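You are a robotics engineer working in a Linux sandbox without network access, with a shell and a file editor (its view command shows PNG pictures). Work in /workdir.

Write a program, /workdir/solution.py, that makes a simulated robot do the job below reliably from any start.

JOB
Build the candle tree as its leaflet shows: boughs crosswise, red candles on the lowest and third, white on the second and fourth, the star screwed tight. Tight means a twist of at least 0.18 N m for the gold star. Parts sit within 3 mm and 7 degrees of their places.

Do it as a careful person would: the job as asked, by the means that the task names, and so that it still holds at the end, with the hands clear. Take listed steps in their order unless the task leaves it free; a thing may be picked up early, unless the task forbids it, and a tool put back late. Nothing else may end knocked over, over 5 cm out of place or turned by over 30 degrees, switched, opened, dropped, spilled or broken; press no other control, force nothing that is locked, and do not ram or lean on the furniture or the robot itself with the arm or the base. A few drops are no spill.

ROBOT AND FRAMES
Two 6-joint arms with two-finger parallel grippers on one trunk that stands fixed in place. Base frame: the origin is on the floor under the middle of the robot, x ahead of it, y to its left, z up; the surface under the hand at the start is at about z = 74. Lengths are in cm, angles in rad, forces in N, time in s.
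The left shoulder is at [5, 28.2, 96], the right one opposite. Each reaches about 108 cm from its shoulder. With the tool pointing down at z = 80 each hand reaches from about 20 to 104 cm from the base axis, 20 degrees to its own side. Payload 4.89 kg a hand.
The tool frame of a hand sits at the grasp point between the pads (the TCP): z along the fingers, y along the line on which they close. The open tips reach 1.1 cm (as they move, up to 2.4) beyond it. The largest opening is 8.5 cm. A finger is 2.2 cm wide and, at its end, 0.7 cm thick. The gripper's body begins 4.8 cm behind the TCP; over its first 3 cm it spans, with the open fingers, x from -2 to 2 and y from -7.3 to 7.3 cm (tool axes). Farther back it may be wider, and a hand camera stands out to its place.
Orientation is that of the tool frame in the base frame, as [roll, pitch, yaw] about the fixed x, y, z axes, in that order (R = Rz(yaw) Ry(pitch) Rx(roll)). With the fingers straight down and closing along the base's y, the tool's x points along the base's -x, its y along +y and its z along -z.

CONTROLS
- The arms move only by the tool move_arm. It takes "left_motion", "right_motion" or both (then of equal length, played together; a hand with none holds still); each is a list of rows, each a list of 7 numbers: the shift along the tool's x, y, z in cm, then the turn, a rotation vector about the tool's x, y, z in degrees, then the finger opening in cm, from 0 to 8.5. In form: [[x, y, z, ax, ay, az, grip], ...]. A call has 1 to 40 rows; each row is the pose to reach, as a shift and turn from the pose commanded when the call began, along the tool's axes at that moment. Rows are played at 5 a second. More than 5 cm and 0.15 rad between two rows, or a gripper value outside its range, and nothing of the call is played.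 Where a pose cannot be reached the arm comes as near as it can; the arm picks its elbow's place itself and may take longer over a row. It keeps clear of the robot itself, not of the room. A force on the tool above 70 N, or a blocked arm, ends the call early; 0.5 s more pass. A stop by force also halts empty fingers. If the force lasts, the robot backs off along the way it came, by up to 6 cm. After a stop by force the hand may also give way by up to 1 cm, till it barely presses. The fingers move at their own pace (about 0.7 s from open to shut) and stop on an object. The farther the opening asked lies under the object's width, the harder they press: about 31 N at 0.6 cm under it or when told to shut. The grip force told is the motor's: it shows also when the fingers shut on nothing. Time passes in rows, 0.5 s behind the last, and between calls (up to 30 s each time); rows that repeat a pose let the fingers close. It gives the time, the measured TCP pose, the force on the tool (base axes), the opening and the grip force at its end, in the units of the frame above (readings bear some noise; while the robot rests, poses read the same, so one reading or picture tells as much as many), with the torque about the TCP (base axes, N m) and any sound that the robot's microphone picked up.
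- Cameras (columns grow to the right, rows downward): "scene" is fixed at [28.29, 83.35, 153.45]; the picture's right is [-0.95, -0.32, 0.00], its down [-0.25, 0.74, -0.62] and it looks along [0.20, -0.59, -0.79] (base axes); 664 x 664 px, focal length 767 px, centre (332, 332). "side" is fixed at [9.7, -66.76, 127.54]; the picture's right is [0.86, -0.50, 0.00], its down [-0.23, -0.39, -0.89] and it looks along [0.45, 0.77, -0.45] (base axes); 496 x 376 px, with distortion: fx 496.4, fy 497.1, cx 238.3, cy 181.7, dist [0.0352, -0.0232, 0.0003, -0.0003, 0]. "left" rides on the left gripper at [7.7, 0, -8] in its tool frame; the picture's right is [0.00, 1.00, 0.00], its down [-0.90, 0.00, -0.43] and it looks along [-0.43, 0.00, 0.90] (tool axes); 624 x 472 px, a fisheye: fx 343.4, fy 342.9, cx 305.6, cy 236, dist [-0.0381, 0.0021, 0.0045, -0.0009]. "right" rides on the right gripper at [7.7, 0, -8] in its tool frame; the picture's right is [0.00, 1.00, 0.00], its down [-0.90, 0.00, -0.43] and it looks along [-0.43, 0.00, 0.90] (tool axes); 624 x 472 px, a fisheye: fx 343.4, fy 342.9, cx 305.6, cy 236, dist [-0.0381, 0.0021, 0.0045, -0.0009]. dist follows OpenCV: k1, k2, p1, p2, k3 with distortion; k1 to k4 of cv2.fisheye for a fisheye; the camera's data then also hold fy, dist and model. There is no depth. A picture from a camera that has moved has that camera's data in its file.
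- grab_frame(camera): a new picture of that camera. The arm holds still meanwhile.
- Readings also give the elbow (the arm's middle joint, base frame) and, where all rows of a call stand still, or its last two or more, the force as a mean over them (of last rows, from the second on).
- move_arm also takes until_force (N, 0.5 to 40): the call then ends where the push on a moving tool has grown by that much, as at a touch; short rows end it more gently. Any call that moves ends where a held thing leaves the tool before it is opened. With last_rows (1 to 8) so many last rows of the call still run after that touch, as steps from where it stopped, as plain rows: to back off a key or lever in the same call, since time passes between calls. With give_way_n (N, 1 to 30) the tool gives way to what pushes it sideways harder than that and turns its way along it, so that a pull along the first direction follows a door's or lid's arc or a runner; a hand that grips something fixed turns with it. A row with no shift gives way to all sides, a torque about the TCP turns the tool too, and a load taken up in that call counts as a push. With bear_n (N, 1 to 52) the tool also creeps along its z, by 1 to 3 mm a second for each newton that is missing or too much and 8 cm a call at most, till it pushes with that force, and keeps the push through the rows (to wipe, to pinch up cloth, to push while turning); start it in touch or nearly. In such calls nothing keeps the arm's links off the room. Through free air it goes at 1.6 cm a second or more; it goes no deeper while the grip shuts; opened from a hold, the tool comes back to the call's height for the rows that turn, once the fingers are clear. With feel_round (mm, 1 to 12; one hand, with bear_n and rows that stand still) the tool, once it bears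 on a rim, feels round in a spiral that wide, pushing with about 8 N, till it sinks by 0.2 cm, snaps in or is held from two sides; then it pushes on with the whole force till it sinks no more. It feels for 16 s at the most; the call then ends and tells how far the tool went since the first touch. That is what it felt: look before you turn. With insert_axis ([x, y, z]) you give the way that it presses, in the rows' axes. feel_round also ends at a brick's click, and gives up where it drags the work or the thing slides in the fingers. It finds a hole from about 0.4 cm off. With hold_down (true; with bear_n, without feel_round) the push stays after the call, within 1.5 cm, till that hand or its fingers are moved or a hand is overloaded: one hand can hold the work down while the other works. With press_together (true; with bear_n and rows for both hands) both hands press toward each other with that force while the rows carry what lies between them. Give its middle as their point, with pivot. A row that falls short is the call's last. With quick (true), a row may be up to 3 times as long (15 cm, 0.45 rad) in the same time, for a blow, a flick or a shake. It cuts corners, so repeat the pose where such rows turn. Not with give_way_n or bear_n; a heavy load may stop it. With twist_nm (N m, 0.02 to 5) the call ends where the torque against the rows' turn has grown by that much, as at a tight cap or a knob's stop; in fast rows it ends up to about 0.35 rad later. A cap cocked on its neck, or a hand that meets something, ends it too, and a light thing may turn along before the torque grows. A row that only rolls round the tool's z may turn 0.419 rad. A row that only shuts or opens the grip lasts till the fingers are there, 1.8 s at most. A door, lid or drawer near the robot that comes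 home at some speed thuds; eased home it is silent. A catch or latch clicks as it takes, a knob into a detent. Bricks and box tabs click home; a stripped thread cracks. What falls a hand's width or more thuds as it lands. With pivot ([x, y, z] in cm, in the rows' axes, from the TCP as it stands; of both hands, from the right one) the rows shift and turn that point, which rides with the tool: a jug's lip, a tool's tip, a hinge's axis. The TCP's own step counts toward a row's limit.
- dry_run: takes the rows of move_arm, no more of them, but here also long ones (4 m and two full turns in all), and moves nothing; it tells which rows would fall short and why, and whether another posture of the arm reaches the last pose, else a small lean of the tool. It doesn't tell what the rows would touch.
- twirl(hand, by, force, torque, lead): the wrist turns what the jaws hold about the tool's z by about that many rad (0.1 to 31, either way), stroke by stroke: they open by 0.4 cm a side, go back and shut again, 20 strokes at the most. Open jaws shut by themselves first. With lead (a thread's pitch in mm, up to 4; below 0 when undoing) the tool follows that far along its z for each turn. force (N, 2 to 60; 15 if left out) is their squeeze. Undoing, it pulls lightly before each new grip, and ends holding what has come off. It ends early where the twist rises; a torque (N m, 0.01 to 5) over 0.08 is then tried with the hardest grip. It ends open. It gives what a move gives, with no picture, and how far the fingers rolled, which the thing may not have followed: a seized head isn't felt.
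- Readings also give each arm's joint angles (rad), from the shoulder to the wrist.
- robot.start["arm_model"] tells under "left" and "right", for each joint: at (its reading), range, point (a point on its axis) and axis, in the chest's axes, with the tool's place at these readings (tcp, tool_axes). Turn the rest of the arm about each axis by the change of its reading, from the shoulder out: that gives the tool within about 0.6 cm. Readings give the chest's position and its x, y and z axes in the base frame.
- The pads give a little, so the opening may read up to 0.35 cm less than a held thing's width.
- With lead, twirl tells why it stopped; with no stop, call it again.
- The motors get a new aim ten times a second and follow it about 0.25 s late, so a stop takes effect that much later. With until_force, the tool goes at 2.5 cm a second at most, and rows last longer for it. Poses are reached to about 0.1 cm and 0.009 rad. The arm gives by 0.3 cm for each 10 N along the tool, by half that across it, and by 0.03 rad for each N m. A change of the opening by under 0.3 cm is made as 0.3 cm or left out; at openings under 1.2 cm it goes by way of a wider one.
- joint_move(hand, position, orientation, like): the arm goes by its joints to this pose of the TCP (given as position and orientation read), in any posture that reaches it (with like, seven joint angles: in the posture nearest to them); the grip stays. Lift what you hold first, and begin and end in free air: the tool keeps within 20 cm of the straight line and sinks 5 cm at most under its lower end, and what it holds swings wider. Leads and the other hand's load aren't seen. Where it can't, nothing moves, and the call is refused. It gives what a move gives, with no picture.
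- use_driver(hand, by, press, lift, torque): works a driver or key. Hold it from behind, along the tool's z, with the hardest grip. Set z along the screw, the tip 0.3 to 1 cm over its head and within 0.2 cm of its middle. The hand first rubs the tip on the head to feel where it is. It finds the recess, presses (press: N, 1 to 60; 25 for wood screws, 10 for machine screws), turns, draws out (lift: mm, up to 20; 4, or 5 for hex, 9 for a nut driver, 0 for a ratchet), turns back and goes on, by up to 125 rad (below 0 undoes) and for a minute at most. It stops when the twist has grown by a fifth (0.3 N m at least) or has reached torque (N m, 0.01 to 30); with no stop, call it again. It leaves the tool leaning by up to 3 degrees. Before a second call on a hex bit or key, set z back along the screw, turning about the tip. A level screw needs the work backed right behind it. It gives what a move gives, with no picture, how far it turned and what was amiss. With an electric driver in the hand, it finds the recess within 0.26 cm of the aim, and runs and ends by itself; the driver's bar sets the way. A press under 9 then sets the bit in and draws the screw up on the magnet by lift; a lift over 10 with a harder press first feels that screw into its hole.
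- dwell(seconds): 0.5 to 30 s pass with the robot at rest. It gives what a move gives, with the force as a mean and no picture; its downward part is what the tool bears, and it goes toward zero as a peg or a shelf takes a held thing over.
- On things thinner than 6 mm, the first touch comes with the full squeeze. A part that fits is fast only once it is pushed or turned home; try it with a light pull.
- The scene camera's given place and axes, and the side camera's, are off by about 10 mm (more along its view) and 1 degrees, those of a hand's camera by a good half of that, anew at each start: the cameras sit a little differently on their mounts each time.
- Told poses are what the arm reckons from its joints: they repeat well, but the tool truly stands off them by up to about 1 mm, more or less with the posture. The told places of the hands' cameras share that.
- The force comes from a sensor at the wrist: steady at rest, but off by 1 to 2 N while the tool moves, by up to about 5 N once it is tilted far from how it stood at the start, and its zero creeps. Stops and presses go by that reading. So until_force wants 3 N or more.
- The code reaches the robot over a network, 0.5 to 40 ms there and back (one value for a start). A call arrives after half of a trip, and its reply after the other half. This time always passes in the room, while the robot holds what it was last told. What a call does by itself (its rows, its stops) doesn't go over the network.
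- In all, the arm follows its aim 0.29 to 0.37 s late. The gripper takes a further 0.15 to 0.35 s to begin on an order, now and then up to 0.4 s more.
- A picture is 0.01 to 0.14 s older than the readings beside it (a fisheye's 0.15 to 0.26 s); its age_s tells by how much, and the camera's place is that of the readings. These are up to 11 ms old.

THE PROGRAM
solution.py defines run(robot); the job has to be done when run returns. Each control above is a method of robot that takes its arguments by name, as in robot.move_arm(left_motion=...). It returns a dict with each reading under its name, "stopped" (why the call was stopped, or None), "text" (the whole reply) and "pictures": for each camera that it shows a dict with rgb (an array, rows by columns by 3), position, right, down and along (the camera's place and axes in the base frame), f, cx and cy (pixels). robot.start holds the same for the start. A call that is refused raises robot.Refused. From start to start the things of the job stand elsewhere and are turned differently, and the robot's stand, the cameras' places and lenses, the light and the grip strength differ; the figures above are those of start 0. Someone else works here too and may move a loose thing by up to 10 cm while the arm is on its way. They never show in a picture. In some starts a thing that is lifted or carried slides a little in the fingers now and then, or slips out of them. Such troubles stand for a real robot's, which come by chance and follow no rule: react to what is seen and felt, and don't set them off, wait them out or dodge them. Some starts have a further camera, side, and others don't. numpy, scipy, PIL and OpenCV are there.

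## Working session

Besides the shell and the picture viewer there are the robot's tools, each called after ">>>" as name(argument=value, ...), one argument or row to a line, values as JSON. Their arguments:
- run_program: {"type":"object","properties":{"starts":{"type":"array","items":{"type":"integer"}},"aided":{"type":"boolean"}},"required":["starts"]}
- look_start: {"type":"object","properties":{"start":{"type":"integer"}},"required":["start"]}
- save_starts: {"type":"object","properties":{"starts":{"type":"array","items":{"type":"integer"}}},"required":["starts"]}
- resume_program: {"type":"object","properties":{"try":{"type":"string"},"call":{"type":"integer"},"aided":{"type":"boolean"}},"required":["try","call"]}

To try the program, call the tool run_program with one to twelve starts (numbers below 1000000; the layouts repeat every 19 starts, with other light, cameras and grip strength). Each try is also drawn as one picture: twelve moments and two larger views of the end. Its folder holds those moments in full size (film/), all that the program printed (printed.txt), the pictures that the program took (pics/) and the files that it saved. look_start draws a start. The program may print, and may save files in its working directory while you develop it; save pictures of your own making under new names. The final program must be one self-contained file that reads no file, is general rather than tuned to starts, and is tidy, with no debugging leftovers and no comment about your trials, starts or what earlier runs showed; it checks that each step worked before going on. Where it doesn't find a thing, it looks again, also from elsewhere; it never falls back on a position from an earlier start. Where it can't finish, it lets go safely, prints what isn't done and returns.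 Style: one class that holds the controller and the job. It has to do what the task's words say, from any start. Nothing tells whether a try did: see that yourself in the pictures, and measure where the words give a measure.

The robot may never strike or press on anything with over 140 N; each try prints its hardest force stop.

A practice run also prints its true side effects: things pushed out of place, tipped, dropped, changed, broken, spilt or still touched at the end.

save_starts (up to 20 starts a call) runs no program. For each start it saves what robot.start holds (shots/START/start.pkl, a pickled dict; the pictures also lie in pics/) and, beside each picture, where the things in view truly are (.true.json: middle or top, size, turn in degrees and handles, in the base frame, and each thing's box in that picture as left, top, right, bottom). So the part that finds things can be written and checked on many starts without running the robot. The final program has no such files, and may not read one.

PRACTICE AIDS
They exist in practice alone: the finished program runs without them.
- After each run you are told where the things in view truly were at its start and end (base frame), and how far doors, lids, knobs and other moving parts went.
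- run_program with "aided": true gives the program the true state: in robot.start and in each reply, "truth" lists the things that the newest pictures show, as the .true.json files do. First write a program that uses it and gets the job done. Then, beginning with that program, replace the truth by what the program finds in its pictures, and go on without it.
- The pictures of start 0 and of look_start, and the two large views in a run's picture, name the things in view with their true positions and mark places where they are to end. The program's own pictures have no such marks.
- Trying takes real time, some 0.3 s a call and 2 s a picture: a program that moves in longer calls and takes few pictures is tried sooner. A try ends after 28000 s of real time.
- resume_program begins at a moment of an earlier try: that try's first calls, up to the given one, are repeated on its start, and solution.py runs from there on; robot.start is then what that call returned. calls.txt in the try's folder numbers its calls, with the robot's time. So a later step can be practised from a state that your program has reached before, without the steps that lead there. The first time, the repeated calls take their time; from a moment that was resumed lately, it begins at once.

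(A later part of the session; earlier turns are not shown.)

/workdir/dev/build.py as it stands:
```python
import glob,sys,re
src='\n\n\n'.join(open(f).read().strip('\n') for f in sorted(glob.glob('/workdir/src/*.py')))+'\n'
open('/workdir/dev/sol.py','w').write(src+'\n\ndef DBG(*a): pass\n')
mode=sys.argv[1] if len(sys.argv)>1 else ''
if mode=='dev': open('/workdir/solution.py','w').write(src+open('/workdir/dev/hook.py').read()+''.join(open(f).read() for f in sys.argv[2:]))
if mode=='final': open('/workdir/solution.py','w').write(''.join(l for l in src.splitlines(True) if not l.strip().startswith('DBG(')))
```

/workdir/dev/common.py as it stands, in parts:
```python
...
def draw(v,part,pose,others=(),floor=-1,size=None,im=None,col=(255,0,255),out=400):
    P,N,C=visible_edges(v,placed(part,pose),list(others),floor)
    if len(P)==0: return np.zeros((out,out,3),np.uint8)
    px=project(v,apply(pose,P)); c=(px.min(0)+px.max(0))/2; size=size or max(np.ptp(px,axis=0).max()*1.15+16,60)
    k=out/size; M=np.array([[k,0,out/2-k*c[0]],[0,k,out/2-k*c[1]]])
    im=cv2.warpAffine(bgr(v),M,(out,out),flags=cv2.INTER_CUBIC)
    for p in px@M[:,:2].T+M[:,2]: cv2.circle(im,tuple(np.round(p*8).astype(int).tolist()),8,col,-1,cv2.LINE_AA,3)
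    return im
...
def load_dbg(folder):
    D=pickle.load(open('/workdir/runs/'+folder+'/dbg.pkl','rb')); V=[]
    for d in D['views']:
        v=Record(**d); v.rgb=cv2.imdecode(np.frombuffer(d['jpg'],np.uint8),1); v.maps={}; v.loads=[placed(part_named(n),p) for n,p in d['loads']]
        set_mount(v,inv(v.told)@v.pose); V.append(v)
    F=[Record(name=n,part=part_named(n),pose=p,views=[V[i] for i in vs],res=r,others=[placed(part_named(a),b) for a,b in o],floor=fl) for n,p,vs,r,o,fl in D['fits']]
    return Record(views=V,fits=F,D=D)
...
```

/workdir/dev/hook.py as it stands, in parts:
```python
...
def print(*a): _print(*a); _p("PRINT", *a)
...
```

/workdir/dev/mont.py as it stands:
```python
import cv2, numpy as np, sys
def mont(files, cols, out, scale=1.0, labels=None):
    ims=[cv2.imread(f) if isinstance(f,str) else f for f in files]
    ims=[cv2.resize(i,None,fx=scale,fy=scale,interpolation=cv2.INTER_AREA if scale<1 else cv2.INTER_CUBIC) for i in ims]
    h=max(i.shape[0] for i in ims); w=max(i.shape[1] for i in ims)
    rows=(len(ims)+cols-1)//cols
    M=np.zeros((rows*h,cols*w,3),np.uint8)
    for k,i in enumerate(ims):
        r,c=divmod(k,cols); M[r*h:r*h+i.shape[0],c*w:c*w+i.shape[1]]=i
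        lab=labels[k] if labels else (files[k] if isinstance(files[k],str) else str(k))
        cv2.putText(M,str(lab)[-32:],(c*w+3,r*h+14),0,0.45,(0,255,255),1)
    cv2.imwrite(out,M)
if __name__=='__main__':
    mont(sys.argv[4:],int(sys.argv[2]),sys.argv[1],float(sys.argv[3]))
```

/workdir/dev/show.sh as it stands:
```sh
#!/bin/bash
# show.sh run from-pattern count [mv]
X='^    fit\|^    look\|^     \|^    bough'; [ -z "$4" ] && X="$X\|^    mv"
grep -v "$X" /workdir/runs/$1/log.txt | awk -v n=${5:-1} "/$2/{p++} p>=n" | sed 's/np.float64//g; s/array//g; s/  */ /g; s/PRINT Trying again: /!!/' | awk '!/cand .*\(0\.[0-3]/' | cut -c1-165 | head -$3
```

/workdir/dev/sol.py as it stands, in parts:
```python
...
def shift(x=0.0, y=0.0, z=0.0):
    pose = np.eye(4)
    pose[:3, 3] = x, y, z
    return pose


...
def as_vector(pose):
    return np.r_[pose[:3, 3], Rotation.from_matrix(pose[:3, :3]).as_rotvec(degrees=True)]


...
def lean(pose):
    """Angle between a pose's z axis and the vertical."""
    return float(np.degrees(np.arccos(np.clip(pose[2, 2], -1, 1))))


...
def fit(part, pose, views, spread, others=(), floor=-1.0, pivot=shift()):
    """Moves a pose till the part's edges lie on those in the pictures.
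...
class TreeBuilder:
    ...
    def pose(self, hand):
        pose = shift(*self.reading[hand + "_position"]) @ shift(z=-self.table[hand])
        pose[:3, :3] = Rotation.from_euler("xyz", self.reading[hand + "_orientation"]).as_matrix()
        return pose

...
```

>>> run_program(
  starts=[43,44,45,46,47,50,51,54,55,57],
)

```text
start 43: the program ran to its end; ended at 1260 s after 738 calls; force stops 0; side effects: none; picture: runs/043_start43/film.png
truly, at the start (base frame, cm): red tree stand middle [45.3, 25.1, 85.5], turned 123.0 degrees; longest green bough middle [38.8, 49.8, 74.6], turned 1.0 degrees; red candle middle [48.9, 2.3, 77.3], turned 92.0 degrees; red candle middle [53.6, -2.1, 77.3], turned 92.0 degrees; wooden bead middle [32.8, 12.2, 75.2], turned -166.0 degrees; long green bough middle [44.6, 61.7, 74.6], turned -5.0 degrees; white candle middle [49.2, -6.7, 77.3], turned 92.0 degrees; white candle middle [53.9, -11.0, 77.3], turned 92.0 degrees; wooden bead middle [30.3, -18.5, 75.2], turned 61.0 degrees; middle green bough middle [39.9, 43.7, 74.6], turned 9.0 degrees; red candle middle [49.4, -11.2, 77.3], turned 92.0 degrees; red candle middle [53.4, 2.4, 77.3], turned 92.0 degrees; wooden bead middle [49.4, -23.4, 75.2], turned -108.0 degrees; short green bough middle [38.8, 55.1, 74.6], turned -5.0 degrees; white candle middle [49.1, -2.2, 77.3], turned 92.0 degrees; white candle middle [53.7, -6.6, 77.3], turned 92.0 degrees
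truly, at the end (base frame, cm): red tree stand middle [45.3, 25.1, 85.5], turned 123.0 degrees; longest green bough middle [45.4, 25.1, 77.8], turned -56.0 degrees; red candle middle [39.0, 34.6, 80.2], turned 169.0 degrees; red candle middle [41.3, 31.4, 87.6], turned 123.0 degrees; wooden bead middle [45.4, 25.0, 83.3], turned -117.0 degrees; long green bough middle [45.3, 25.1, 81.5], turned 33.0 degrees; white candle middle [37.4, 20.0, 83.9], turned 36.0 degrees; white candle middle [40.8, 22.2, 91.3], turned 138.0 degrees; wooden bead middle [45.3, 25.2, 94.4], turned -99.0 degrees; middle green bough middle [45.3, 25.1, 85.2], turned -57.0 degrees; red candle middle [51.7, 15.7, 80.2], turned 170.0 degrees; red candle middle [49.3, 18.9, 87.6], turned 124.0 degrees; wooden bead middle [45.4, 25.1, 90.7], turned -65.0 degrees; short green bough middle [45.4, 25.1, 88.9], turned -148.0 degrees; white candle middle [53.2, 30.2, 83.9], turned 124.0 degrees; white candle middle [50.0, 28.0, 91.3], turned 96.0 degrees
The candle tree is built and its star is tight.

start 44: the program ran to its end; ended at 1430 s after 845 calls; force stops 0; side effects: none; picture: runs/043_start44/film.png
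truly, at the start (base frame, cm): red tree stand middle [42.1, 16.9, 85.5], turned 85.0 degrees; longest green bough middle [38.0, 48.8, 74.6], turned -3.0 degrees; red candle middle [47.8, 1.9, 77.3], turned 93.0 degrees; red candle middle [52.5, -2.4, 77.3], turned 93.0 degrees; wooden bead middle [32.1, 30.1, 75.2], turned 103.0 degrees; long green bough middle [35.2, 61.6, 74.6], turned 0.0 degrees; white candle middle [48.3, -7.1, 77.3], turned 93.0 degrees; white candle middle [53.0, -11.4, 77.3], turned 93.0 degrees; wooden bead middle [31.0, -3.9, 75.2], turned 135.0 degrees; middle green bough middle [46.1, 40.3, 74.6], turned 4.0 degrees; red candle middle [48.5, -11.6, 77.3], turned 93.0 degrees; red candle middle [52.3, 2.1, 77.3], turned 93.0 degrees; wooden bead middle [37.2, -16.5, 75.2], turned -39.0 degrees; short green bough middle [41.8, 55.7, 74.6], turned -10.0 degrees; white candle middle [48.0, -2.6, 77.3], turned 93.0 degrees; white candle middle [52.7, -6.9, 77.3], turned 93.0 degrees
truly, at the end (base frame, cm): red tree stand middle [42.1, 16.9, 85.5], turned 85.0 degrees; longest green bough middle [42.1, 16.9, 77.8], turned 85.0 degrees; red candle middle [43.0, 28.2, 80.2], turned 131.0 degrees; red candle middle [42.8, 24.2, 87.6], turned 73.0 degrees; wooden bead middle [42.1, 16.8, 79.6], turned -81.0 degrees; long green bough middle [42.1, 16.8, 81.5], turned 175.0 degrees; white candle middle [36.7, 17.4, 91.3], turned 133.0 degrees; white candle middle [51.5, 16.0, 83.9], turned 131.0 degrees; wooden bead middle [42.1, 16.8, 94.4], turned 53.0 degrees; middle green bough middle [42.1, 16.8, 85.2], turned 85.0 degrees; red candle middle [41.4, 9.4, 87.6], turned 176.0 degrees; red candle middle [41.1, 5.5, 80.2], turned 132.0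 degrees; wooden bead middle [42.2, 16.8, 83.3], turned 135.0 degrees; short green bough middle [42.1, 16.8, 88.9], turned 174.0 degrees; white candle middle [32.8, 17.6, 83.9], turned -140.0 degrees; white candle middle [47.4, 16.3, 91.3], turned 120.0 degrees
Trying again: the bead does not go down the post.
The candle tree is built and its star is tight.

start 45: the program ran to its end; ended at 1398 s after 808 calls; force stops 0; side effects: none; picture: runs/043_start45/film.png
truly, at the start (base frame, cm): red tree stand middle [45.1, 16.5, 85.5], turned -88.0 degrees; longest green bough middle [46.5, 46.0, 74.6], turned 10.0 degrees; red candle middle [54.9, -4.7, 77.3], turned 88.0 degrees; red candle middle [59.3, -9.3, 77.3], turned 88.0 degrees; wooden bead middle [53.6, -25.3, 75.2], turned 105.0 degrees; long green bough middle [52.8, 53.8, 74.6], turned 5.0 degrees; white candle middle [54.7, -13.7, 77.3], turned 88.0 degrees; white candle middle [59.0, -18.3, 77.3], turned 88.0 degrees; wooden bead middle [43.0, 3.8, 75.2], turned 45.0 degrees; middle green bough middle [46.0, 38.3, 74.6], turned -3.0 degrees; red candle middle [54.5, -18.2, 77.3], turned 88.0 degrees; red candle middle [59.4, -4.8, 77.3], turned 88.0 degrees; wooden bead middle [40.7, -7.8, 75.2], turned 97.0 degrees; short green bough middle [36.4, 29.8, 74.6], turned -149.0 degrees; white candle middle [54.8, -9.2, 77.3], turned 88.0 degrees; white candle middle [59.2, -13.8, 77.3], turned 88.0 degrees
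truly, at the end (base frame, cm): red tree stand middle [45.0, 16.5, 85.5], turned -88.0 degrees; longest green bough middle [45.0, 16.5, 77.8], turned 92.0 degrees; red candle middle [45.4, 9.1, 87.6], turned -13.0 degrees; red candle middle [44.7, 23.9, 87.6], turned 45.0 degrees; wooden bead middle [45.0, 16.5, 94.4], turned -29.0 degrees; long green bough middle [45.0, 16.5, 81.5], turned -179.0 degrees; white candle middle [39.6, 16.4, 91.3], turned -179.0 degrees; white candle middle [35.6, 16.2, 83.9], turned 47.0 degrees; wooden bead middle [45.0, 16.5, 87.0], turned 136.0 degrees; middle green bough middle [45.1, 16.5, 85.2], turned 92.0 degrees; red candle middle [45.4, 5.2, 80.2], turned 136.0 degrees; red candle middle [44.5, 27.9, 80.2], turned 46.0 degrees; wooden bead middle [45.0, 16.5, 90.7], turned 100.0 degrees; short green bough middle [45.0, 16.5, 88.9], turned 1.0 degrees; white candle middle [50.4, 16.6, 91.3], turned 58.0 degrees; white candle middle [54.5, 16.7, 83.9], turned -45.0 degrees
Trying again: the 14 cm bough slipped out of the fingers.
The candle tree is built and its star is tight.

start 46: the program ran to its end; ended at 2641 s after 1845 calls; force stops 0; side effects: none; picture: runs/043_start46/film.png
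truly, at the start (base frame, cm): red tree stand middle [52.6, 24.0, 85.5], turned -152.0 degrees; longest green bough middle [45.6, 44.0, 74.6], turned 1.0 degrees; red candle middle [49.2, -4.1, 77.3], turned 106.0 degrees; red candle middle [54.7, -7.2, 77.3], turned 106.0 degrees; wooden bead middle [40.0, 15.8, 75.2], turned 144.0 degrees; long green bough middle [48.2, 57.3, 74.6], turned 3.0 degrees; white candle middle [51.6, -12.7, 77.3], turned 106.0 degrees; white candle middle [57.2, -15.8, 77.3], turned 106.0 degrees; wooden bead middle [56.9, 5.6, 75.2], turned -178.0 degrees; middle green bough middle [37.7, 37.0, 74.6], turned 6.0 degrees; red candle middle [52.9, -17.1, 77.3], turned 106.0 degrees; red candle middle [53.5, -2.8, 77.3], turned 106.0 degrees; wooden bead middle [32.5, -22.1, 75.2], turned 153.0 degrees; short green bough middle [45.8, 50.2, 74.6], turned -11.0 degrees; white candle middle [50.4, -8.4, 77.3], turned 106.0 degrees; white candle middle [56.0, -11.5, 77.3], turned 106.0 degrees
truly, at the end (base frame, cm): red tree stand middle [52.6, 24.0, 85.5], turned -152.0 degrees; longest green bough middle [46.8, 41.2, 74.6], turned 2.0 degrees; red candle middle [49.2, -4.1, 77.3], turned 106.0 degrees; red candle middle [54.7, -7.2, 77.3], turned 106.0 degrees; wooden bead middle [40.0, 15.8, 75.2], turned 144.0 degrees; long green bough middle [48.2, 57.3, 74.6], turned 3.0 degrees; white candle middle [51.6, -12.7, 77.3], turned 106.0 degrees; white candle middle [57.2, -15.8, 77.3], turned 106.0 degrees; wooden bead middle [56.9, 5.6, 75.2], turned -178.0 degrees; middle green bough middle [64.9, 52.1, 74.6], turned 6.0 degrees; red candle middle [52.9, -17.1, 77.3], turned 106.0 degrees; red candle middle [53.5, -2.8, 77.3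], turned 106.0 degrees; wooden bead middle [32.5, -22.1, 75.2], turned 153.0 degrees; short green bough middle [45.8, 50.2, 74.6], turned -11.0 degrees; white candle middle [50.4, -8.4, 77.3], turned 106.0 degrees; white candle middle [56.0, -11.5, 77.3], turned 106.0 degrees
Trying again: the 26 cm bough slipped out of the fingers.
Trying again: no 26 cm bough was found.
Trying again: no 26 cm bough was found.
Trying again: no 26 cm bough was found.
Trying again: no 26 cm bough was found.
Trying again: no 26 cm bough was found.
Trying again: no 26 cm bough was found.
Trying again: no 26 cm bough was found.
Trying again: no 26 cm bough was found.
Trying again: no 26 cm bough was found.
Trying again: no 26 cm bough was found.
Trying again: no 26 cm bough was found.
The job is not done: no 26 cm bough was found. Not on the tree: 26 cm bough, 22 cm bough, 18 cm bough, 14 cm bough, 10 cm bough, star, red candle, white candle, red candle, white candle, red candle, white candle, red candle, white candle, bead, bead, bead, bead, bead

start 47: the program ran to its end; ended at 1276 s after 754 calls; force stops 0; side effects: none; picture: runs/043_start47/film.png
truly, at the start (base frame, cm): red tree stand middle [61.2, 23.1, 85.5], turned 152.0 degrees; longest green bough middle [55.6, 44.9, 74.6], turned 2.0 degrees; red candle middle [59.4, -3.1, 77.3], turned 63.0 degrees; red candle middle [61.3, -9.2, 77.3], turned 63.0 degrees; wooden bead middle [44.3, 2.0, 75.2], turned -176.0 degrees; long green bough middle [63.0, 56.1, 74.6], turned 3.0 degrees; white candle middle [55.3, -11.1, 77.3], turned 63.0 degrees; white candle middle [57.2, -17.2, 77.3], turned 63.0 degrees; wooden bead middle [48.5, 12.5, 75.2], turned -58.0 degrees; middle green bough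 middle [49.0, 37.0, 74.6], turned -11.0 degrees; red candle middle [53.2, -15.1, 77.3], turned 63.0 degrees; red candle middle [63.4, -5.1, 77.3], turned 63.0 degrees; wooden bead middle [51.5, -27.0, 75.2], turned -158.0 degrees; short green bough middle [57.1, 50.7, 74.6], turned -1.0 degrees; white candle middle [57.3, -7.1, 77.3], turned 63.0 degrees; white candle middle [59.3, -13.2, 77.3], turned 63.0 degrees
truly, at the end (base frame, cm): red tree stand middle [61.2, 23.1, 85.5], turned 152.0 degrees; longest green bough middle [61.2, 23.1, 77.8], turned -28.0 degrees; red candle middle [51.1, 28.4, 80.2], turned 109.0 degrees; red candle middle [54.7, 26.7, 87.6], turned 62.0 degrees; wooden bead middle [61.1, 23.1, 87.0], turned -119.0 degrees; long green bough middle [61.2, 23.1, 81.5], turned -118.0 degrees; white candle middle [58.5, 18.5, 91.3], turned 128.0 degrees; white candle middle [56.7, 14.9, 83.9], turned 17.0 degrees; wooden bead middle [61.2, 23.2, 83.3], turned 4.0 degrees; middle green bough middle [61.2, 23.2, 85.2], turned -29.0 degrees; red candle middle [67.7, 19.6, 87.6], turned 62.0 degrees; red candle middle [71.3, 17.8, 80.2], turned 50.0 degrees; wooden bead middle [61.1, 23.1, 94.4], turned -87.0 degrees; short green bough middle [61.2, 23.2, 88.9], turned 61.0 degrees; white candle middle [65.7, 31.4, 83.9], turned 17.0 degrees; white candle middle [63.8, 27.9, 91.3], turned 96.0 degrees
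Trying again: the bead is not where it was.
The candle tree is built and its star is tight.

start 50: the program ran to its end; ended at 1858 s after 1069 calls; force stops 0; side effects: none; picture: runs/043_start50/film.png
truly, at the start (base frame, cm): red tree stand middle [51.6, 13.7, 85.5], turned 58.0 degrees; longest green bough middle [57.3, 44.6, 74.6], turned 174.0 degrees; red candle middle [57.1, -12.8, 77.3], turned 93.0 degrees; red candle middle [61.8, -17.1, 77.3], turned 93.0 degrees; wooden bead middle [50.2, -12.8, 75.2], turned -9.0 degrees; long green bough middle [52.8, 51.5, 74.6], turned -4.0 degrees; white candle middle [57.6, -21.8, 77.3], turned 93.0 degrees; white candle middle [62.3, -26.1, 77.3], turned 93.0 degrees; wooden bead middle [62.2, 1.2, 75.2], turned -20.0 degrees; middle green bough middle [50.1, 32.9, 74.6], turned -38.0 degrees; red candle middle [57.8, -26.3, 77.3], turned 93.0 degrees; red candle middle [61.6, -12.6, 77.3], turned 93.0 degrees; wooden bead middle [49.6, 1.1, 75.2], turned 38.0 degrees; short green bough middle [64.8, 28.1, 74.6], turned -90.0 degrees; white candle middle [57.3, -17.3, 77.3], turned 93.0 degrees; white candle middle [62.1, -21.6, 77.3], turned 93.0 degrees
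truly, at the end (base frame, cm): red tree stand middle [51.4, 13.9, 85.5], turned 57.0 degrees; longest green bough middle [51.5, 13.9, 77.8], turned 57.0 degrees; red candle middle [45.3, 4.3, 80.2], turned 64.0 degrees; red candle middle [47.3, 7.8, 87.6], turned 88.0 degrees; wooden bead middle [51.4, 13.9, 94.4], turned 21.0 degrees; long green bough middle [51.4, 13.9, 81.5], turned 147.0 degrees; white candle middle [47.0, 16.9, 91.3], turned 131.0 degrees; white candle middle [43.5, 19.1, 83.9], turned -167.0 degrees; wooden bead middle [51.5, 13.9, 83.3], turned 7.0 degrees; middle green bough middle [51.5, 13.9, 85.2], turned -124.0 degrees; red candle middle [55.6, 20.0, 87.6], turned -165.0 degrees; red candle middle [57.6, 23.5, 80.2], turned 104.0 degrees; wooden bead middle [51.4, 13.9, 79.6], turned -113.0 degrees; short green bough middle [51.4, 13.9, 88.9], turned 146.0 degrees; white candle middle [55.9, 10.9, 91.3], turned 90.0 degrees; white candle middle [59.3, 8.8, 83.9], turned 105.0 degrees
Trying again: the fingers missed the 14 cm bough.
Trying again: the 26 cm bough does not go down the post.
Trying again: the 26 cm bough does not go down the post.
Trying again: the 26 cm bough does not go down the post.
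Trying again: the 26 cm bough does not go down the post.
Trying again: something is in the way of the right hand.
The candle tree is built and its star is tight.

start 51: the program ran to its end; ended at 1385 s after 752 calls; force stops 0; side effects: none; picture: runs/043_start51/film.png
truly, at the start (base frame, cm): red tree stand middle [56.6, 2.4, 85.5], turned -180.0 degrees; longest green bough middle [52.1, 40.1, 74.6], turned -2.0 degrees; red candle middle [50.6, -13.5, 77.3], turned 88.0 degrees; red candle middle [54.9, -18.2, 77.3], turned 88.0 degrees; wooden bead middle [46.5, -7.1, 75.2], turned -73.0 degrees; long green bough middle [47.7, 52.0, 74.6], turned 3.0 degrees; white candle middle [50.3, -22.5, 77.3], turned 88.0 degrees; white candle middle [54.7, -27.2, 77.3], turned 88.0 degrees; wooden bead middle [45.3, -1.0, 75.2], turned -158.0 degrees; middle green bough middle [43.8, 28.3, 74.6], turned -27.0 degrees; red candle middle [50.2, -27.0, 77.3], turned 88.0 degrees; red candle middle [55.1, -13.7, 77.3], turned 88.0 degrees; wooden bead middle [39.3, 4.3, 75.2], turned 44.0 degrees; short green bough middle [47.3, 46.8, 74.6], turned 1.0 degrees; white candle middle [50.4, -18.0, 77.3], turned 88.0 degrees; white candle middle [54.8, -22.7, 77.3], turned 88.0 degrees
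truly, at the end (base frame, cm): red tree stand middle [56.6, 2.4, 85.5], turned 180.0 degrees; longest green bough middle [56.6, 2.5, 77.8], turned -90.0 degrees; red candle middle [56.6, -8.9, 80.2], turned 45.0 degrees; red candle middle [56.7, 9.8, 87.6], turned 10.0 degrees; wooden bead middle [56.6, 2.4, 83.3], turned -81.0 degrees; long green bough middle [56.6, 2.4, 81.5], turned -180.0 degrees; white candle middle [62.0, 2.4, 91.3], turned 118.0 degrees; white candle middle [51.3, 2.4, 91.3], turned 73.0 degrees; wooden bead middle [56.7, 2.4, 79.6], turned -144.0 degrees; middle green bough middle [56.6, 2.4, 85.2], turned 89.0 degrees; red candle middle [56.5, -5.0, 87.6], turned 131.0 degrees; red candle middle [56.6, 13.8, 80.2], turned 43.0 degrees; wooden bead middle [56.6, 2.4, 87.0], turned -50.0 degrees; short green bough middle [56.6, 2.4, 88.9], turned 180.0 degrees; white candle middle [47.2, 2.4, 83.9], turned -46.0 degrees; white candle middle [66.0, 2.5, 83.9], turned -45.0 degrees
Trying again: the 22 cm bough is not where it was.
The candle tree is built and its star is tight.

start 54: the program ran to its end; ended at 1378 s after 789 calls; force stops 0; side effects: none; picture: runs/043_start54/film.png
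truly, at the start (base frame, cm): red tree stand middle [53.6, 10.6, 85.5], turned -2.0 degrees; longest green bough middle [56.2, 38.3, 74.6], turned -4.0 degrees; red candle middle [50.2, -19.2, 77.3], turned 119.0 degrees; red candle middle [56.3, -21.0, 77.3], turned 119.0 degrees; wooden bead middle [43.6, -32.8, 75.2], turned 160.0 degrees; long green bough middle [42.6, 45.6, 74.6], turned 4.0 degrees; white candle middle [54.6, -27.1, 77.3], turned 119.0 degrees; white candle middle [60.7, -28.8, 77.3], turned 119.0 degrees; wooden bead middle [75.5, -21.2, 75.2], turned 131.0 degrees; middle green bough middle [64.3, 22.1, 74.6], turned -92.0 degrees; red candle middle [56.8, -31.0, 77.3], turned 119.0 degrees; red candle middle [54.2, -17.0, 77.3], turned 119.0 degrees; wooden bead middle [52.3, -0.9, 75.2], turned -41.0 degrees; short green bough middle [42.0, 11.7, 74.6], turned -88.0 degrees; white candle middle [52.4, -23.1, 77.3], turned 119.0 degrees; white candle middle [58.5, -24.9, 77.3], turned 119.0 degrees
truly, at the end (base frame, cm): red tree stand middle [53.6, 10.6, 85.5], turned -2.0 degrees; longest green bough middle [53.6, 10.5, 77.8], turned -92.0 degrees; red candle middle [53.4, 3.2, 87.6], turned 177.0 degrees; red candle middle [53.9, 18.0, 87.6], turned 177.0 degrees; wooden bead middle [53.6, 10.6, 87.0], turned -128.0 degrees; long green bough middle [53.6, 10.5, 81.5], turned 178.0 degrees; white candle middle [62.9, 10.2, 83.9], turned -137.0 degrees; white candle middle [44.1, 10.9, 83.9], turned -138.0 degrees; wooden bead middle [53.6, 10.6, 90.7], turned 72.0 degrees; middle green bough middle [53.6, 10.6, 85.2], turned 88.0 degrees; red candle middle [53.2, -0.9, 80.2], turned 131.0 degrees; red candle middle [54.0,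 21.9, 80.2], turned 132.0 degrees; wooden bead middle [53.6, 10.5, 94.4], turned -49.0 degrees; short green bough middle [53.6, 10.5, 88.9], turned -2.0 degrees; white candle middle [59.0, 10.4, 91.3], turned 86.0 degrees; white candle middle [48.2, 10.7, 91.3], turned 133.0 degrees
Trying again: the 26 cm bough is not where it was.
The candle tree is built and its star is tight.

start 55: the program ran to its end; ended at 1340 s after 782 calls; force stops 0; side effects: none; picture: runs/043_start55/film.png
truly, at the start (base frame, cm): red tree stand middle [56.8, 7.2, 85.5], turned -75.0 degrees; longest green bough middle [50.2, 34.9, 74.6], turned -15.0 degrees; red candle middle [55.2, -6.5, 77.3], turned 102.0 degrees; red candle middle [60.6, -9.9, 77.3], turned 102.0 degrees; wooden bead middle [43.3, 5.8, 75.2], turned -18.0 degrees; long green bough middle [47.5, 52.8, 74.6], turned 175.0 degrees; white candle middle [57.1, -15.3, 77.3], turned 102.0 degrees; white candle middle [62.5, -18.7, 77.3], turned 102.0 degrees; wooden bead middle [39.3, -8.8, 75.2], turned 22.0 degrees; middle green bough middle [53.7, 21.6, 74.6], turned -14.0 degrees; red candle middle [58.1, -19.7, 77.3], turned 102.0 degrees; red candle middle [59.6, -5.5, 77.3], turned 102.0 degrees; wooden bead middle [67.8, -29.4, 75.2], turned -152.0 degrees; short green bough middle [39.8, 44.3, 74.6], turned -174.0 degrees; white candle middle [56.2, -10.9, 77.3], turned 102.0 degrees; white candle middle [61.5, -14.3, 77.3], turned 102.0 degrees
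truly, at the end (base frame, cm): red tree stand middle [54.6, 8.2, 85.5], turned -77.0 degrees; longest green bough middle [54.6, 8.2, 77.8], turned -166.0 degrees; red candle middle [65.7, 11.0, 80.2], turned 117.0 degrees; red candle middle [47.5, 6.5, 87.6], turned 115.0 degrees; wooden bead middle [54.7, 8.2, 90.7], turned -19.0 degrees; long green bough middle [54.6, 8.2, 81.5], turned -77.0 degrees; white candle middle [53.4, 13.5, 91.3], turned 58.0 degrees; white candle middle [56.8, -0.9, 83.9], turned 102.0 degrees; wooden bead middle [54.7, 8.2, 94.4], turned -56.0 degrees; middle green bough middle [54.6, 8.2, 85.2], turned 14.0 degrees; red candle middle [61.9, 10.0, 87.6], turned 114.0 degrees; red candle middle [43.6, 5.5, 80.2], turned 56.0 degrees; wooden bead middle [54.6, 8.2, 83.3], turned -167.0 degrees; short green bough middle [54.6, 8.3, 88.9], turned -77.0 degrees; white candle middle [52.5, 17.4, 83.9], turned 101.0 degrees; white candle middle [55.9, 3.0, 91.3], turned 56.0 degrees
The candle tree is built and its star is tight.

start 57: the program ran to its end; ended at 1269 s after 736 calls; force stops 0; side effects: none; picture: runs/043_start57/film.png
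truly, at the start (base frame, cm): red tree stand middle [50.3, 9.1, 85.5], turned 103.0 degrees; longest green bough middle [54.9, 44.5, 74.6], turned 3.0 degrees; red candle middle [64.8, -1.9, 77.3], turned 87.0 degrees; red candle middle [69.0, -6.6, 77.3], turned 87.0 degrees; wooden bead middle [56.3, 23.2, 75.2], turned 64.0 degrees; long green bough middle [50.7, 56.7, 74.6], turned -4.0 degrees; white candle middle [64.3, -10.9, 77.3], turned 87.0 degrees; white candle middle [68.5, -15.6, 77.3], turned 87.0 degrees; wooden bead middle [38.4, -16.8, 75.2], turned 76.0 degrees; middle green bough middle [62.6, 32.1, 74.6], turned -8.0 degrees; red candle middle [64.0, -15.4, 77.3], turned 87.0 degrees; red candle middle [69.3, -2.1, 77.3], turned 87.0 degrees; wooden bead middle [79.0, -14.2, 75.2], turned -139.0 degrees; short green bough middle [64.3, 50.5, 74.6], turned 0.0 degrees; white candle middle [64.5, -6.4, 77.3], turned 87.0 degrees; white candle middle [68.8, -11.1, 77.3], turned 87.0 degrees
truly, at the end (base frame, cm): red tree stand middle [50.3, 9.2, 85.5], turned 103.0 degrees; longest green bough middle [50.3, 9.2, 77.8], turned -76.0 degrees; red candle middle [47.5, 20.2, 80.2], turned 100.0 degrees; red candle middle [52.1, 2.0, 87.6], turned 12.0 degrees; wooden bead middle [50.2, 9.2, 79.6], turned 154.0 degrees; long green bough middle [50.3, 9.2, 81.5], turned -167.0 degrees; white candle middle [55.5, 10.4, 91.3], turned 69.0 degrees; white candle middle [59.5, 11.3, 83.9], turned 99.0 degrees; wooden bead middle [50.3, 9.2, 87.0], turned 123.0 degrees; middle green bough middle [50.3, 9.2, 85.2], turned 104.0 degrees; red candle middle [53.0, -1.9, 80.2], turned 57.0 degrees; red candle middle [48.5, 16.4, 87.6], turned 54.0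 degrees; wooden bead middle [50.3, 9.1, 90.7], turned 117.0 degrees; short green bough middle [50.3, 9.1, 88.9], turned 14.0 degrees; white candle middle [41.2, 7.0, 83.9], turned -33.0 degrees; white candle middle [45.0, 7.8, 91.3], turned 69.0 degrees
The candle tree is built and its star is tight.
```

```bash
cd /workdir && bash dev/show.sh 043_start46 "closed 26" 45 mv | grep -v "w 0.00 $"; grep "cand 26" runs/043_start46/log.txt | head -12
```

```text
closed 26 cm bough None [-0.7 -0.1 0.4] 29.80
 mv l t198 c117 [48.23 43.91 6.2 ] e [ 0.01 0. -0.06 0.1 0.09 -0.18] F [-0.2, 0.1, -1.2] w 3.01 
 mv l t199 c119 [47.33 28.94 31.2 ] e [ 0.81 18.56 7.05 47.77 27.75 161.07] F [-0.3, 0.2, -0.5] w 0.00 stopped in row 5 (left hand): the held t
 mv l t201 c120 [48.29 43.87 18.22] e [-0.04 -0.03 0.07 0.1 -0.1 0.27] F [-0.5, 0.4, -0.2] w 4.16 
!!the 26 cm bough slipped out of the fingers.
sits 26 cm bough [-0.04 -0.02 -0.6 0.32 -1.42 0.82] 0.08 0.21
 cand 26 cm bough True [47. 41.25] (0.72, 0.29)
 cand 26 cm bough True [22.5 11. ] (0.43, 0.12)
 cand 26 cm bough True [32.25 41. ] (0.42, 0.09)
 cand 26 cm bough True [23.25 26.75] (0.42, 0.19)
 cand 26 cm bough True [61.5 43. ] (0.53, 0.07)
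stock ['26 cm bough'] cpu 49
 cand 26 cm bough True [47. 41.25] (0.77, 0.3)
 cand 26 cm bough True [32.25 41. ] (0.42, 0.16)
    cand 26 cm bough True [45.75 44.  ] (0.88, 0.99)
    cand 26 cm bough True [47.25 57.25] (0.64, 0.49)
    cand 26 cm bough True [40.5  37.25] (0.46, 0.29)
    cand 26 cm bough True [40.5  51.25] (0.52, 0.58)
    cand 26 cm bough True [27.75  9.  ] (0.37, 0.13)
    cand 26 cm bough True [47.   41.25] (0.72, 0.29)
    cand 26 cm bough True [22.5 11. ] (0.43, 0.12)
    cand 26 cm bough True [32.25 41.  ] (0.42, 0.09)
    cand 26 cm bough True [23.25 26.75] (0.42, 0.19)
    cand 26 cm bough True [61.5 43. ] (0.53, 0.07)
    cand 26 cm bough True [47.   41.25] (0.77, 0.3)
    cand 26 cm bough True [32.25 41.  ] (0.42, 0.16)
```

View /workdir/runs/043_start46/film.png

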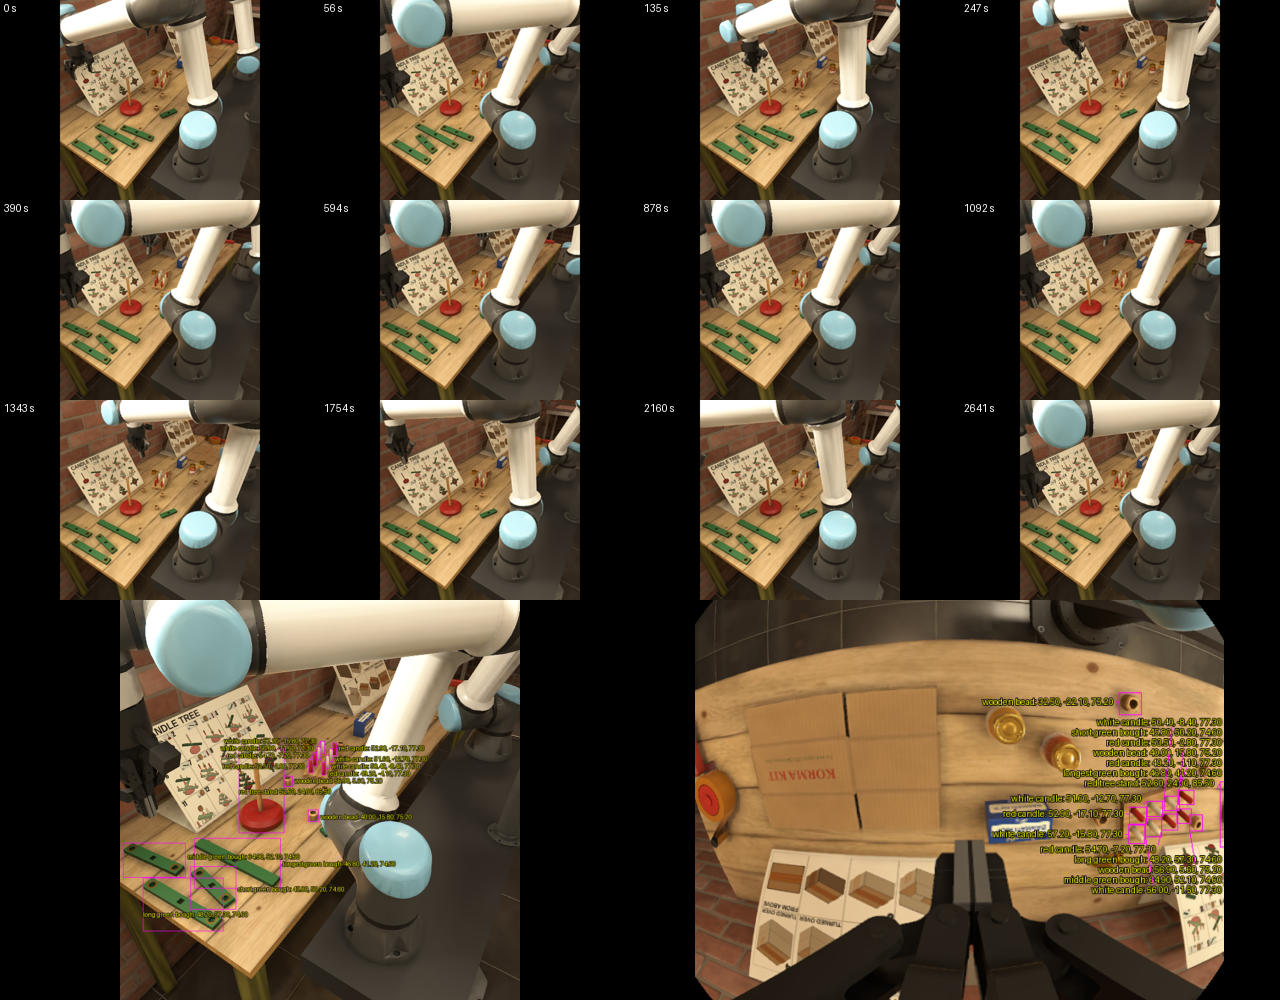

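```bash
cd /workdir && bash dev/show.sh 043_start50 "^post" 95 | grep -v "^ cand\|^locate\|^costs\|^stock" | sed 's/true None//' | cut -c1-130
```

```text
post [51.57 14.01] 58.44 None
site [1.665644117603449, 1.6656441176034495]
plan 26 cm bough 32 ('left', 1.96, [([ 52.67, 45.36, 2.9 , -1.11, -20.98, -6. ]), ([ 53.88, 17.76, 6.1 , -22.23, -12.43, -119.96])
aside 14 cm bough [77. 43. 0.6] 4.39
!!the fingers missed the 14 cm bough.
site [1.665644117603449, 1.6656441176034495]
plan 26 cm bough 32 ('left', 1.95, [([ 52.69, 45.35, 2.9 , -1.13, -20.98, -6.09]), ([ 53.88, 17.76, 6.1 , -22.23, -12.43, -119.96]
drag 14 cm bough [-3.7 1.53 0. ] left 0.25
site [1.665644117603449, 1.6656441176034495]
plan 26 cm bough 32 ('left', 1.95, [([ 52.69, 45.35, 2.9 , -1.13, -20.98, -6.09]), ([ 53.88, 17.76, 6.1 , -22.23, -12.43, -119.96]
aside 14 cm bough [77. 43. 0.6] 0.30
closed 14 cm bough None [-0.3 0.2 0.3] 30.10
site [1.665644117603449, 1.6656441176034495]
plan 26 cm bough 32 ('left', 1.95, [([ 52.69, 45.35, 2.9 , -1.13, -20.98, -6.09]), ([ 53.88, 17.76, 6.1 , -22.23, -12.43, -119.96]
aside 10 cm bough [35. 34. 0.78] 1.18
closed 10 cm bough None [-0.5 0.2 -0.8] 30.10
site [1.665644117603449, 1.6656441176034495]
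plan 26 cm bough 32 ('left', 1.95, [([ 52.69, 45.35, 2.9 , -1.13, -20.98, -6.09]), ([ 53.88, 17.76, 6.1 , -22.23, -12.43, -119.96]
closed 26 cm bough None [-0.7 -0.3 0.8] 30.00
held [ 0.1 0.1 -0.3 -0. 0.26 -0.42] 0.98 
 tree [0.06 0.07] 0.64 
thread True 21.12 [-1. -1.1 1.6] [0. 0.] 0.05
thread True 20.52 [ 2.5 -2.5 2.8] [-0.03 -0.03] 0.14
thread True 19.51 [-0.8 -4.3 9.2] [ 0.03 -0.09] -0.02
thread False 19.11 [3.7 1. 0.8] [ 0.01 -0.17] 0.10
thread False 18.71 [2. 2.3 1.7] [ 0.09 -0.15] 0.03
seated False 16.15 [-0.2 0. -1.3]
!!the 26 cm bough does not go down the post.
 tree [ 0.01 -0.35] 0.98 
post [51.63 13.74] 57.99 None
site [2.363416984526236, 2.363416984526236]
plan 26 cm bough 32 ('left', 2.0, [([ 55.21, 38.64, 3.01, 39.04, -11.11, 144.06]), ([ 50.25, 11.54, 6.1 , 15.17, -27.37, 56.61])])
closed 26 cm bough None [0.2 1.1 1.5] 29.90
held [-0.04 0.18 -0.07 0.08 -0. 0.62] 0.86 
 tree [0.07 0.39] 0.54 
thread True 21.15 [-0.4 -2.3 2.2] [0. 0.] -0.01
thread True 20.72 [-0.2 -4.4 8. ] [-0.01 -0.07] 0.03
thread False 20.11 [-1.2 -3.9 2.3] [-0.02 -0.15] 0.04
thread False 20.06 [-2.3 -2.9 4.1] [-0.04 -0.23] 0.11
seated False 17.49 [ 0.6 -0.1 -1.1]
!!the 26 cm bough does not go down the post.
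 tree [-0.23 -0.35] 0.97 
post [51.49 13.79] 58.15 None
site [1.5623037423308994, 1.5623037423308994]
plan 26 cm bough 32 ('left', 1.8, [([ 55.24, 38.62, 2.78, 38.35, -11.23, 143.4 ]), ([ 50.12, 11.58, 6.1 , 15.21, -27.36, 56.77])])
closed 26 cm bough None [0. 1.2 1.4] 28.80
held [ 0.04 0.1 -0.09 0. -0.66 -0.13] 0.98 
 tree [0.13 0.47] 0.54 
thread True 21.19 [-2. -2.2 4. ] [0. 0.] -0.03
thread True 20.59 [ 1.4 -4.1 3.9] [-0.05 -0.06] 0.08
thread False 20.09 [-0.6 -4. 2.5] [-0.03 -0.13] -0.01
thread False 20.05 [ 0.5 -3.7 2.6] [-0.04 -0.21] 0.08
seated False 17.53 [ 1.3 -1.2 -0.2]
!!the 26 cm bough does not go down the post.
 tree [ 0.06 -0.11] 0.95 
```

```bash
cd /workdir && n=$(grep -n "does not go down" runs/043_start44/log.txt | cut -d: -f1); sed -n "$((n-32)),${n}p" runs/043_start44/log.txt | grep -v "^    look\|^     \|^    fit\|cand\|^    mv" | sed 's/  */ /g' | cut -c1-150
```

```text
held [ 0.1 0.01 -0.01 0. -4.12 0. ] 0.83 true None
 tree [-0.12 -0.06] 0.86 true None
thread False 22.75 [ 0.6 -0.2 -0.3] [0. 0.] 0.05
thread False 22.31 [ 0.5 -0.3 -0.3] [0. 0.] 0.05
thread True 21.49 [3.8 2.4 7.3] [0. 0.] 0.06
thread False 21.54 [4.3 2.6 5.7] [0.07 0.04] 0.01
thread False 21.49 [3.3 2.8 4.3] [0.14 0.08] -0.01
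thread False 21.46 [4.2 2.1 5.1] [0.2 0.14] -0.02
seated False 17.66 [ 0.1 -0.1 -0.3]
PRINT Trying again: the bead does not go down the post.
```

```bash
cd /workdir/dev && cat > t1.py <<'E'
from common import *
D=load_dbg('043_start50'); ims=[]
for i,f in enumerate(D.fits):
    if f.name=='stand' and len(f.views)==1 and f.views[0].loads and len(ims)<5 and f.views[0].loads[0].name.startswith('26'):
        print(i,f.res.score,(f.res.pose-f.pose)[:2,3]); ims.append(draw(f.views[0],f.part,f.res.pose,f.views[0].loads,out=480))
ims=ims[:3]+ims[4:]
D=load_dbg('043_start44')
for i,f in enumerate(D.fits):
    if f.name=='bead' and f.pose[2,3]>22 and lean(inv(f.pose)@f.res.pose)>3.5:
        v=f.views[0]
        ims.append(draw(v,f.part,f.res.pose,out=480,size=140))
        for dz in (-0.4,-0.8,-1.2):
            r=fit(f.part,shift(z=dz)@f.pose,[v],(0.05,0.05,0.25,0.2,3,0.2),pivot=shift(z=1.6)); print(i,dz,as_vector(inv(f.pose)@r.pose),r.score,r.marks)
            ims.append(draw(v,f.part,r.pose,out=480,size=140))
cv2.imwrite('/tmp/m.png',np.vstack([np.hstack(ims[:4]),np.hstack(ims[4:8])]))
E
OMP_NUM_THREADS=1 python t1.py
```

```text
42 0.6442080621095674 [0.06 0.07]
62 0.5443045271404228 [0.07 0.39]
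84 0.5369115044731225 [0.13 0.47]
108 0.6924308444274452 [0.05 0.14]
130 0.922203155621972 [-0.02  0.09]
35 -0.4 [ 0.11  0.01 -0.01 -0.   -4.3   0.  ] 0.8269472221873595 0.0
35 -0.8 [ 0.12  0.01 -0.02 -0.   -4.43  0.  ] 0.8220141883221989 0.0
35 -1.2 [ 0.12  0.01 -0.02  0.   -4.5   0.  ] 0.8045389202184625 0.0
```

View /tmp/m.png

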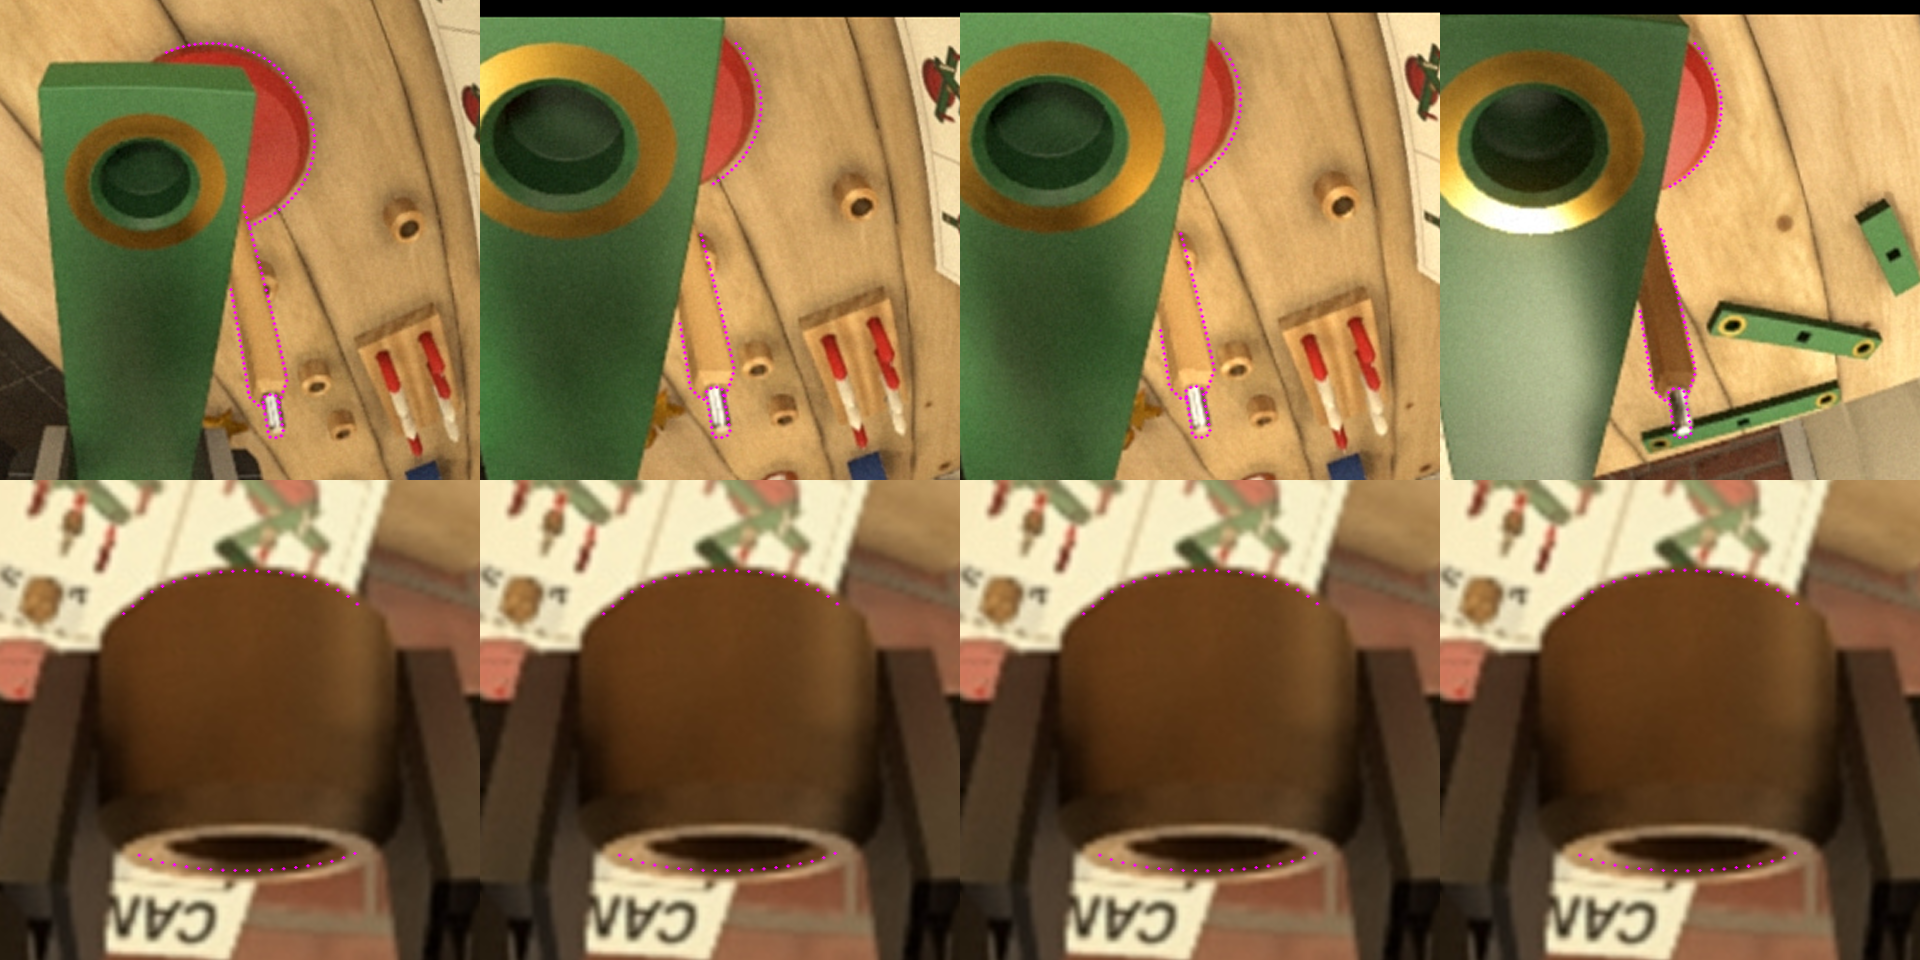

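```bash
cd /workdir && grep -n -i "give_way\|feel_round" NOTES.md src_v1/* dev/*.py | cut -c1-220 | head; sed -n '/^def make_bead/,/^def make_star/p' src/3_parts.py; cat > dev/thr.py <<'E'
import glob,re,sys,numpy as np
rows=[]
for f in sorted(sum((glob.glob(f'/workdir/runs/{a}*/log.txt') for a in sys.argv[1:]),[])):
    cur=None
    for l in open(f):
        if l.startswith('closed'): name=re.match(r'closed ([a-z0-9 ]+?) (None|\()',l)[1]
        V=[np.array(x.replace(',',' ').split(),float) for x in re.findall(r'\[([-0-9. ,e]+)\]',l)] if l.startswith(('held','  tree','thread')) else None
        if l.startswith('held'): held=V[0]; F=[]; sn=0
        if l.startswith('  tree'): tree=V[0]; ts=float(l.split(']')[1].split()[0])
        if l.startswith('thread'): F.append(np.hypot(*V[0][:2])); off=V[1]; sn+='False' in l
        if l.startswith('seated'): rows.append((name,max(F),np.hypot(*off),sn,np.hypot(*tree),ts,abs(held[4]),'True' in l,-(off@tree)/(np.hypot(*tree)+1e-6)))
for n in sorted({r[0] for r in rows}):
    A=np.array([r[1:] for r in rows if r[0]==n],float)
    print(f'{n:12} n {len(A)} maxF {A[:,0].mean():.1f} >3N {np.mean(A[:,0]>3):.2f} offset {A[:,1].mean():.2f} max {A[:,1].max():.2f} snag {np.mean(A[:,2]>0):.2f} treeshift {A[:,3].mean():.2f} score {A[:,4].mean():.2f} swivel {A[:,5].mean():.1f} fails {int((1-A[:,6]).sum())} undo {A[:,7].mean():.3f}')
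E
python dev/thr.py 036 043
```

```text
def make_bead():
    body = lathe("wood", (1.25, 0), (1.5, 0.28), (1.5, 2.22), (1.25, BEAD_HEIGHT))
    return make_part("bead", "bead", [body], [circle(0.83, 2.43), circle(0.83, 0.07)],
                     (shift(), shift(-1.25, 0, 1.5) @ turn(y=90)))


def make_candle(colour):
    body = lathe(colour, (0.65, 0), (0.65, 4.65), (0.22, 5.3), count=16)
    return make_part("candle", colour + " candle", [body], rests=(shift(), shift(-2.6, 0, 0.65) @ turn(y=90)))


def make_star():
10 cm bough  n 19 maxF 1.5 >3N 0.11 offset 0.04 max 0.15 snag 0.00 treeshift 0.10 score 0.81 swivel 1.0 fails 0 undo 0.001
14 cm bough  n 19 maxF 1.2 >3N 0.05 offset 0.02 max 0.09 snag 0.00 treeshift 0.08 score 0.88 swivel 0.5 fails 0 undo -0.006
18 cm bough  n 19 maxF 1.3 >3N 0.00 offset 0.04 max 0.15 snag 0.00 treeshift 0.08 score 0.86 swivel 0.6 fails 0 undo 0.024
22 cm bough  n 19 maxF 1.4 >3N 0.05 offset 0.03 max 0.12 snag 0.00 treeshift 0.07 score 0.88 swivel 0.7 fails 0 undo 0.013
26 cm bough  n 23 maxF 2.2 >3N 0.30 offset 0.07 max 0.23 snag 0.17 treeshift 0.11 score 0.81 swivel 0.4 fails 4 undo 0.043
bead         n 96 maxF 1.3 >3N 0.09 offset 0.03 max 0.24 snag 0.02 treeshift 0.10 score 0.87 swivel 1.0 fails 1 undo 0.006
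```

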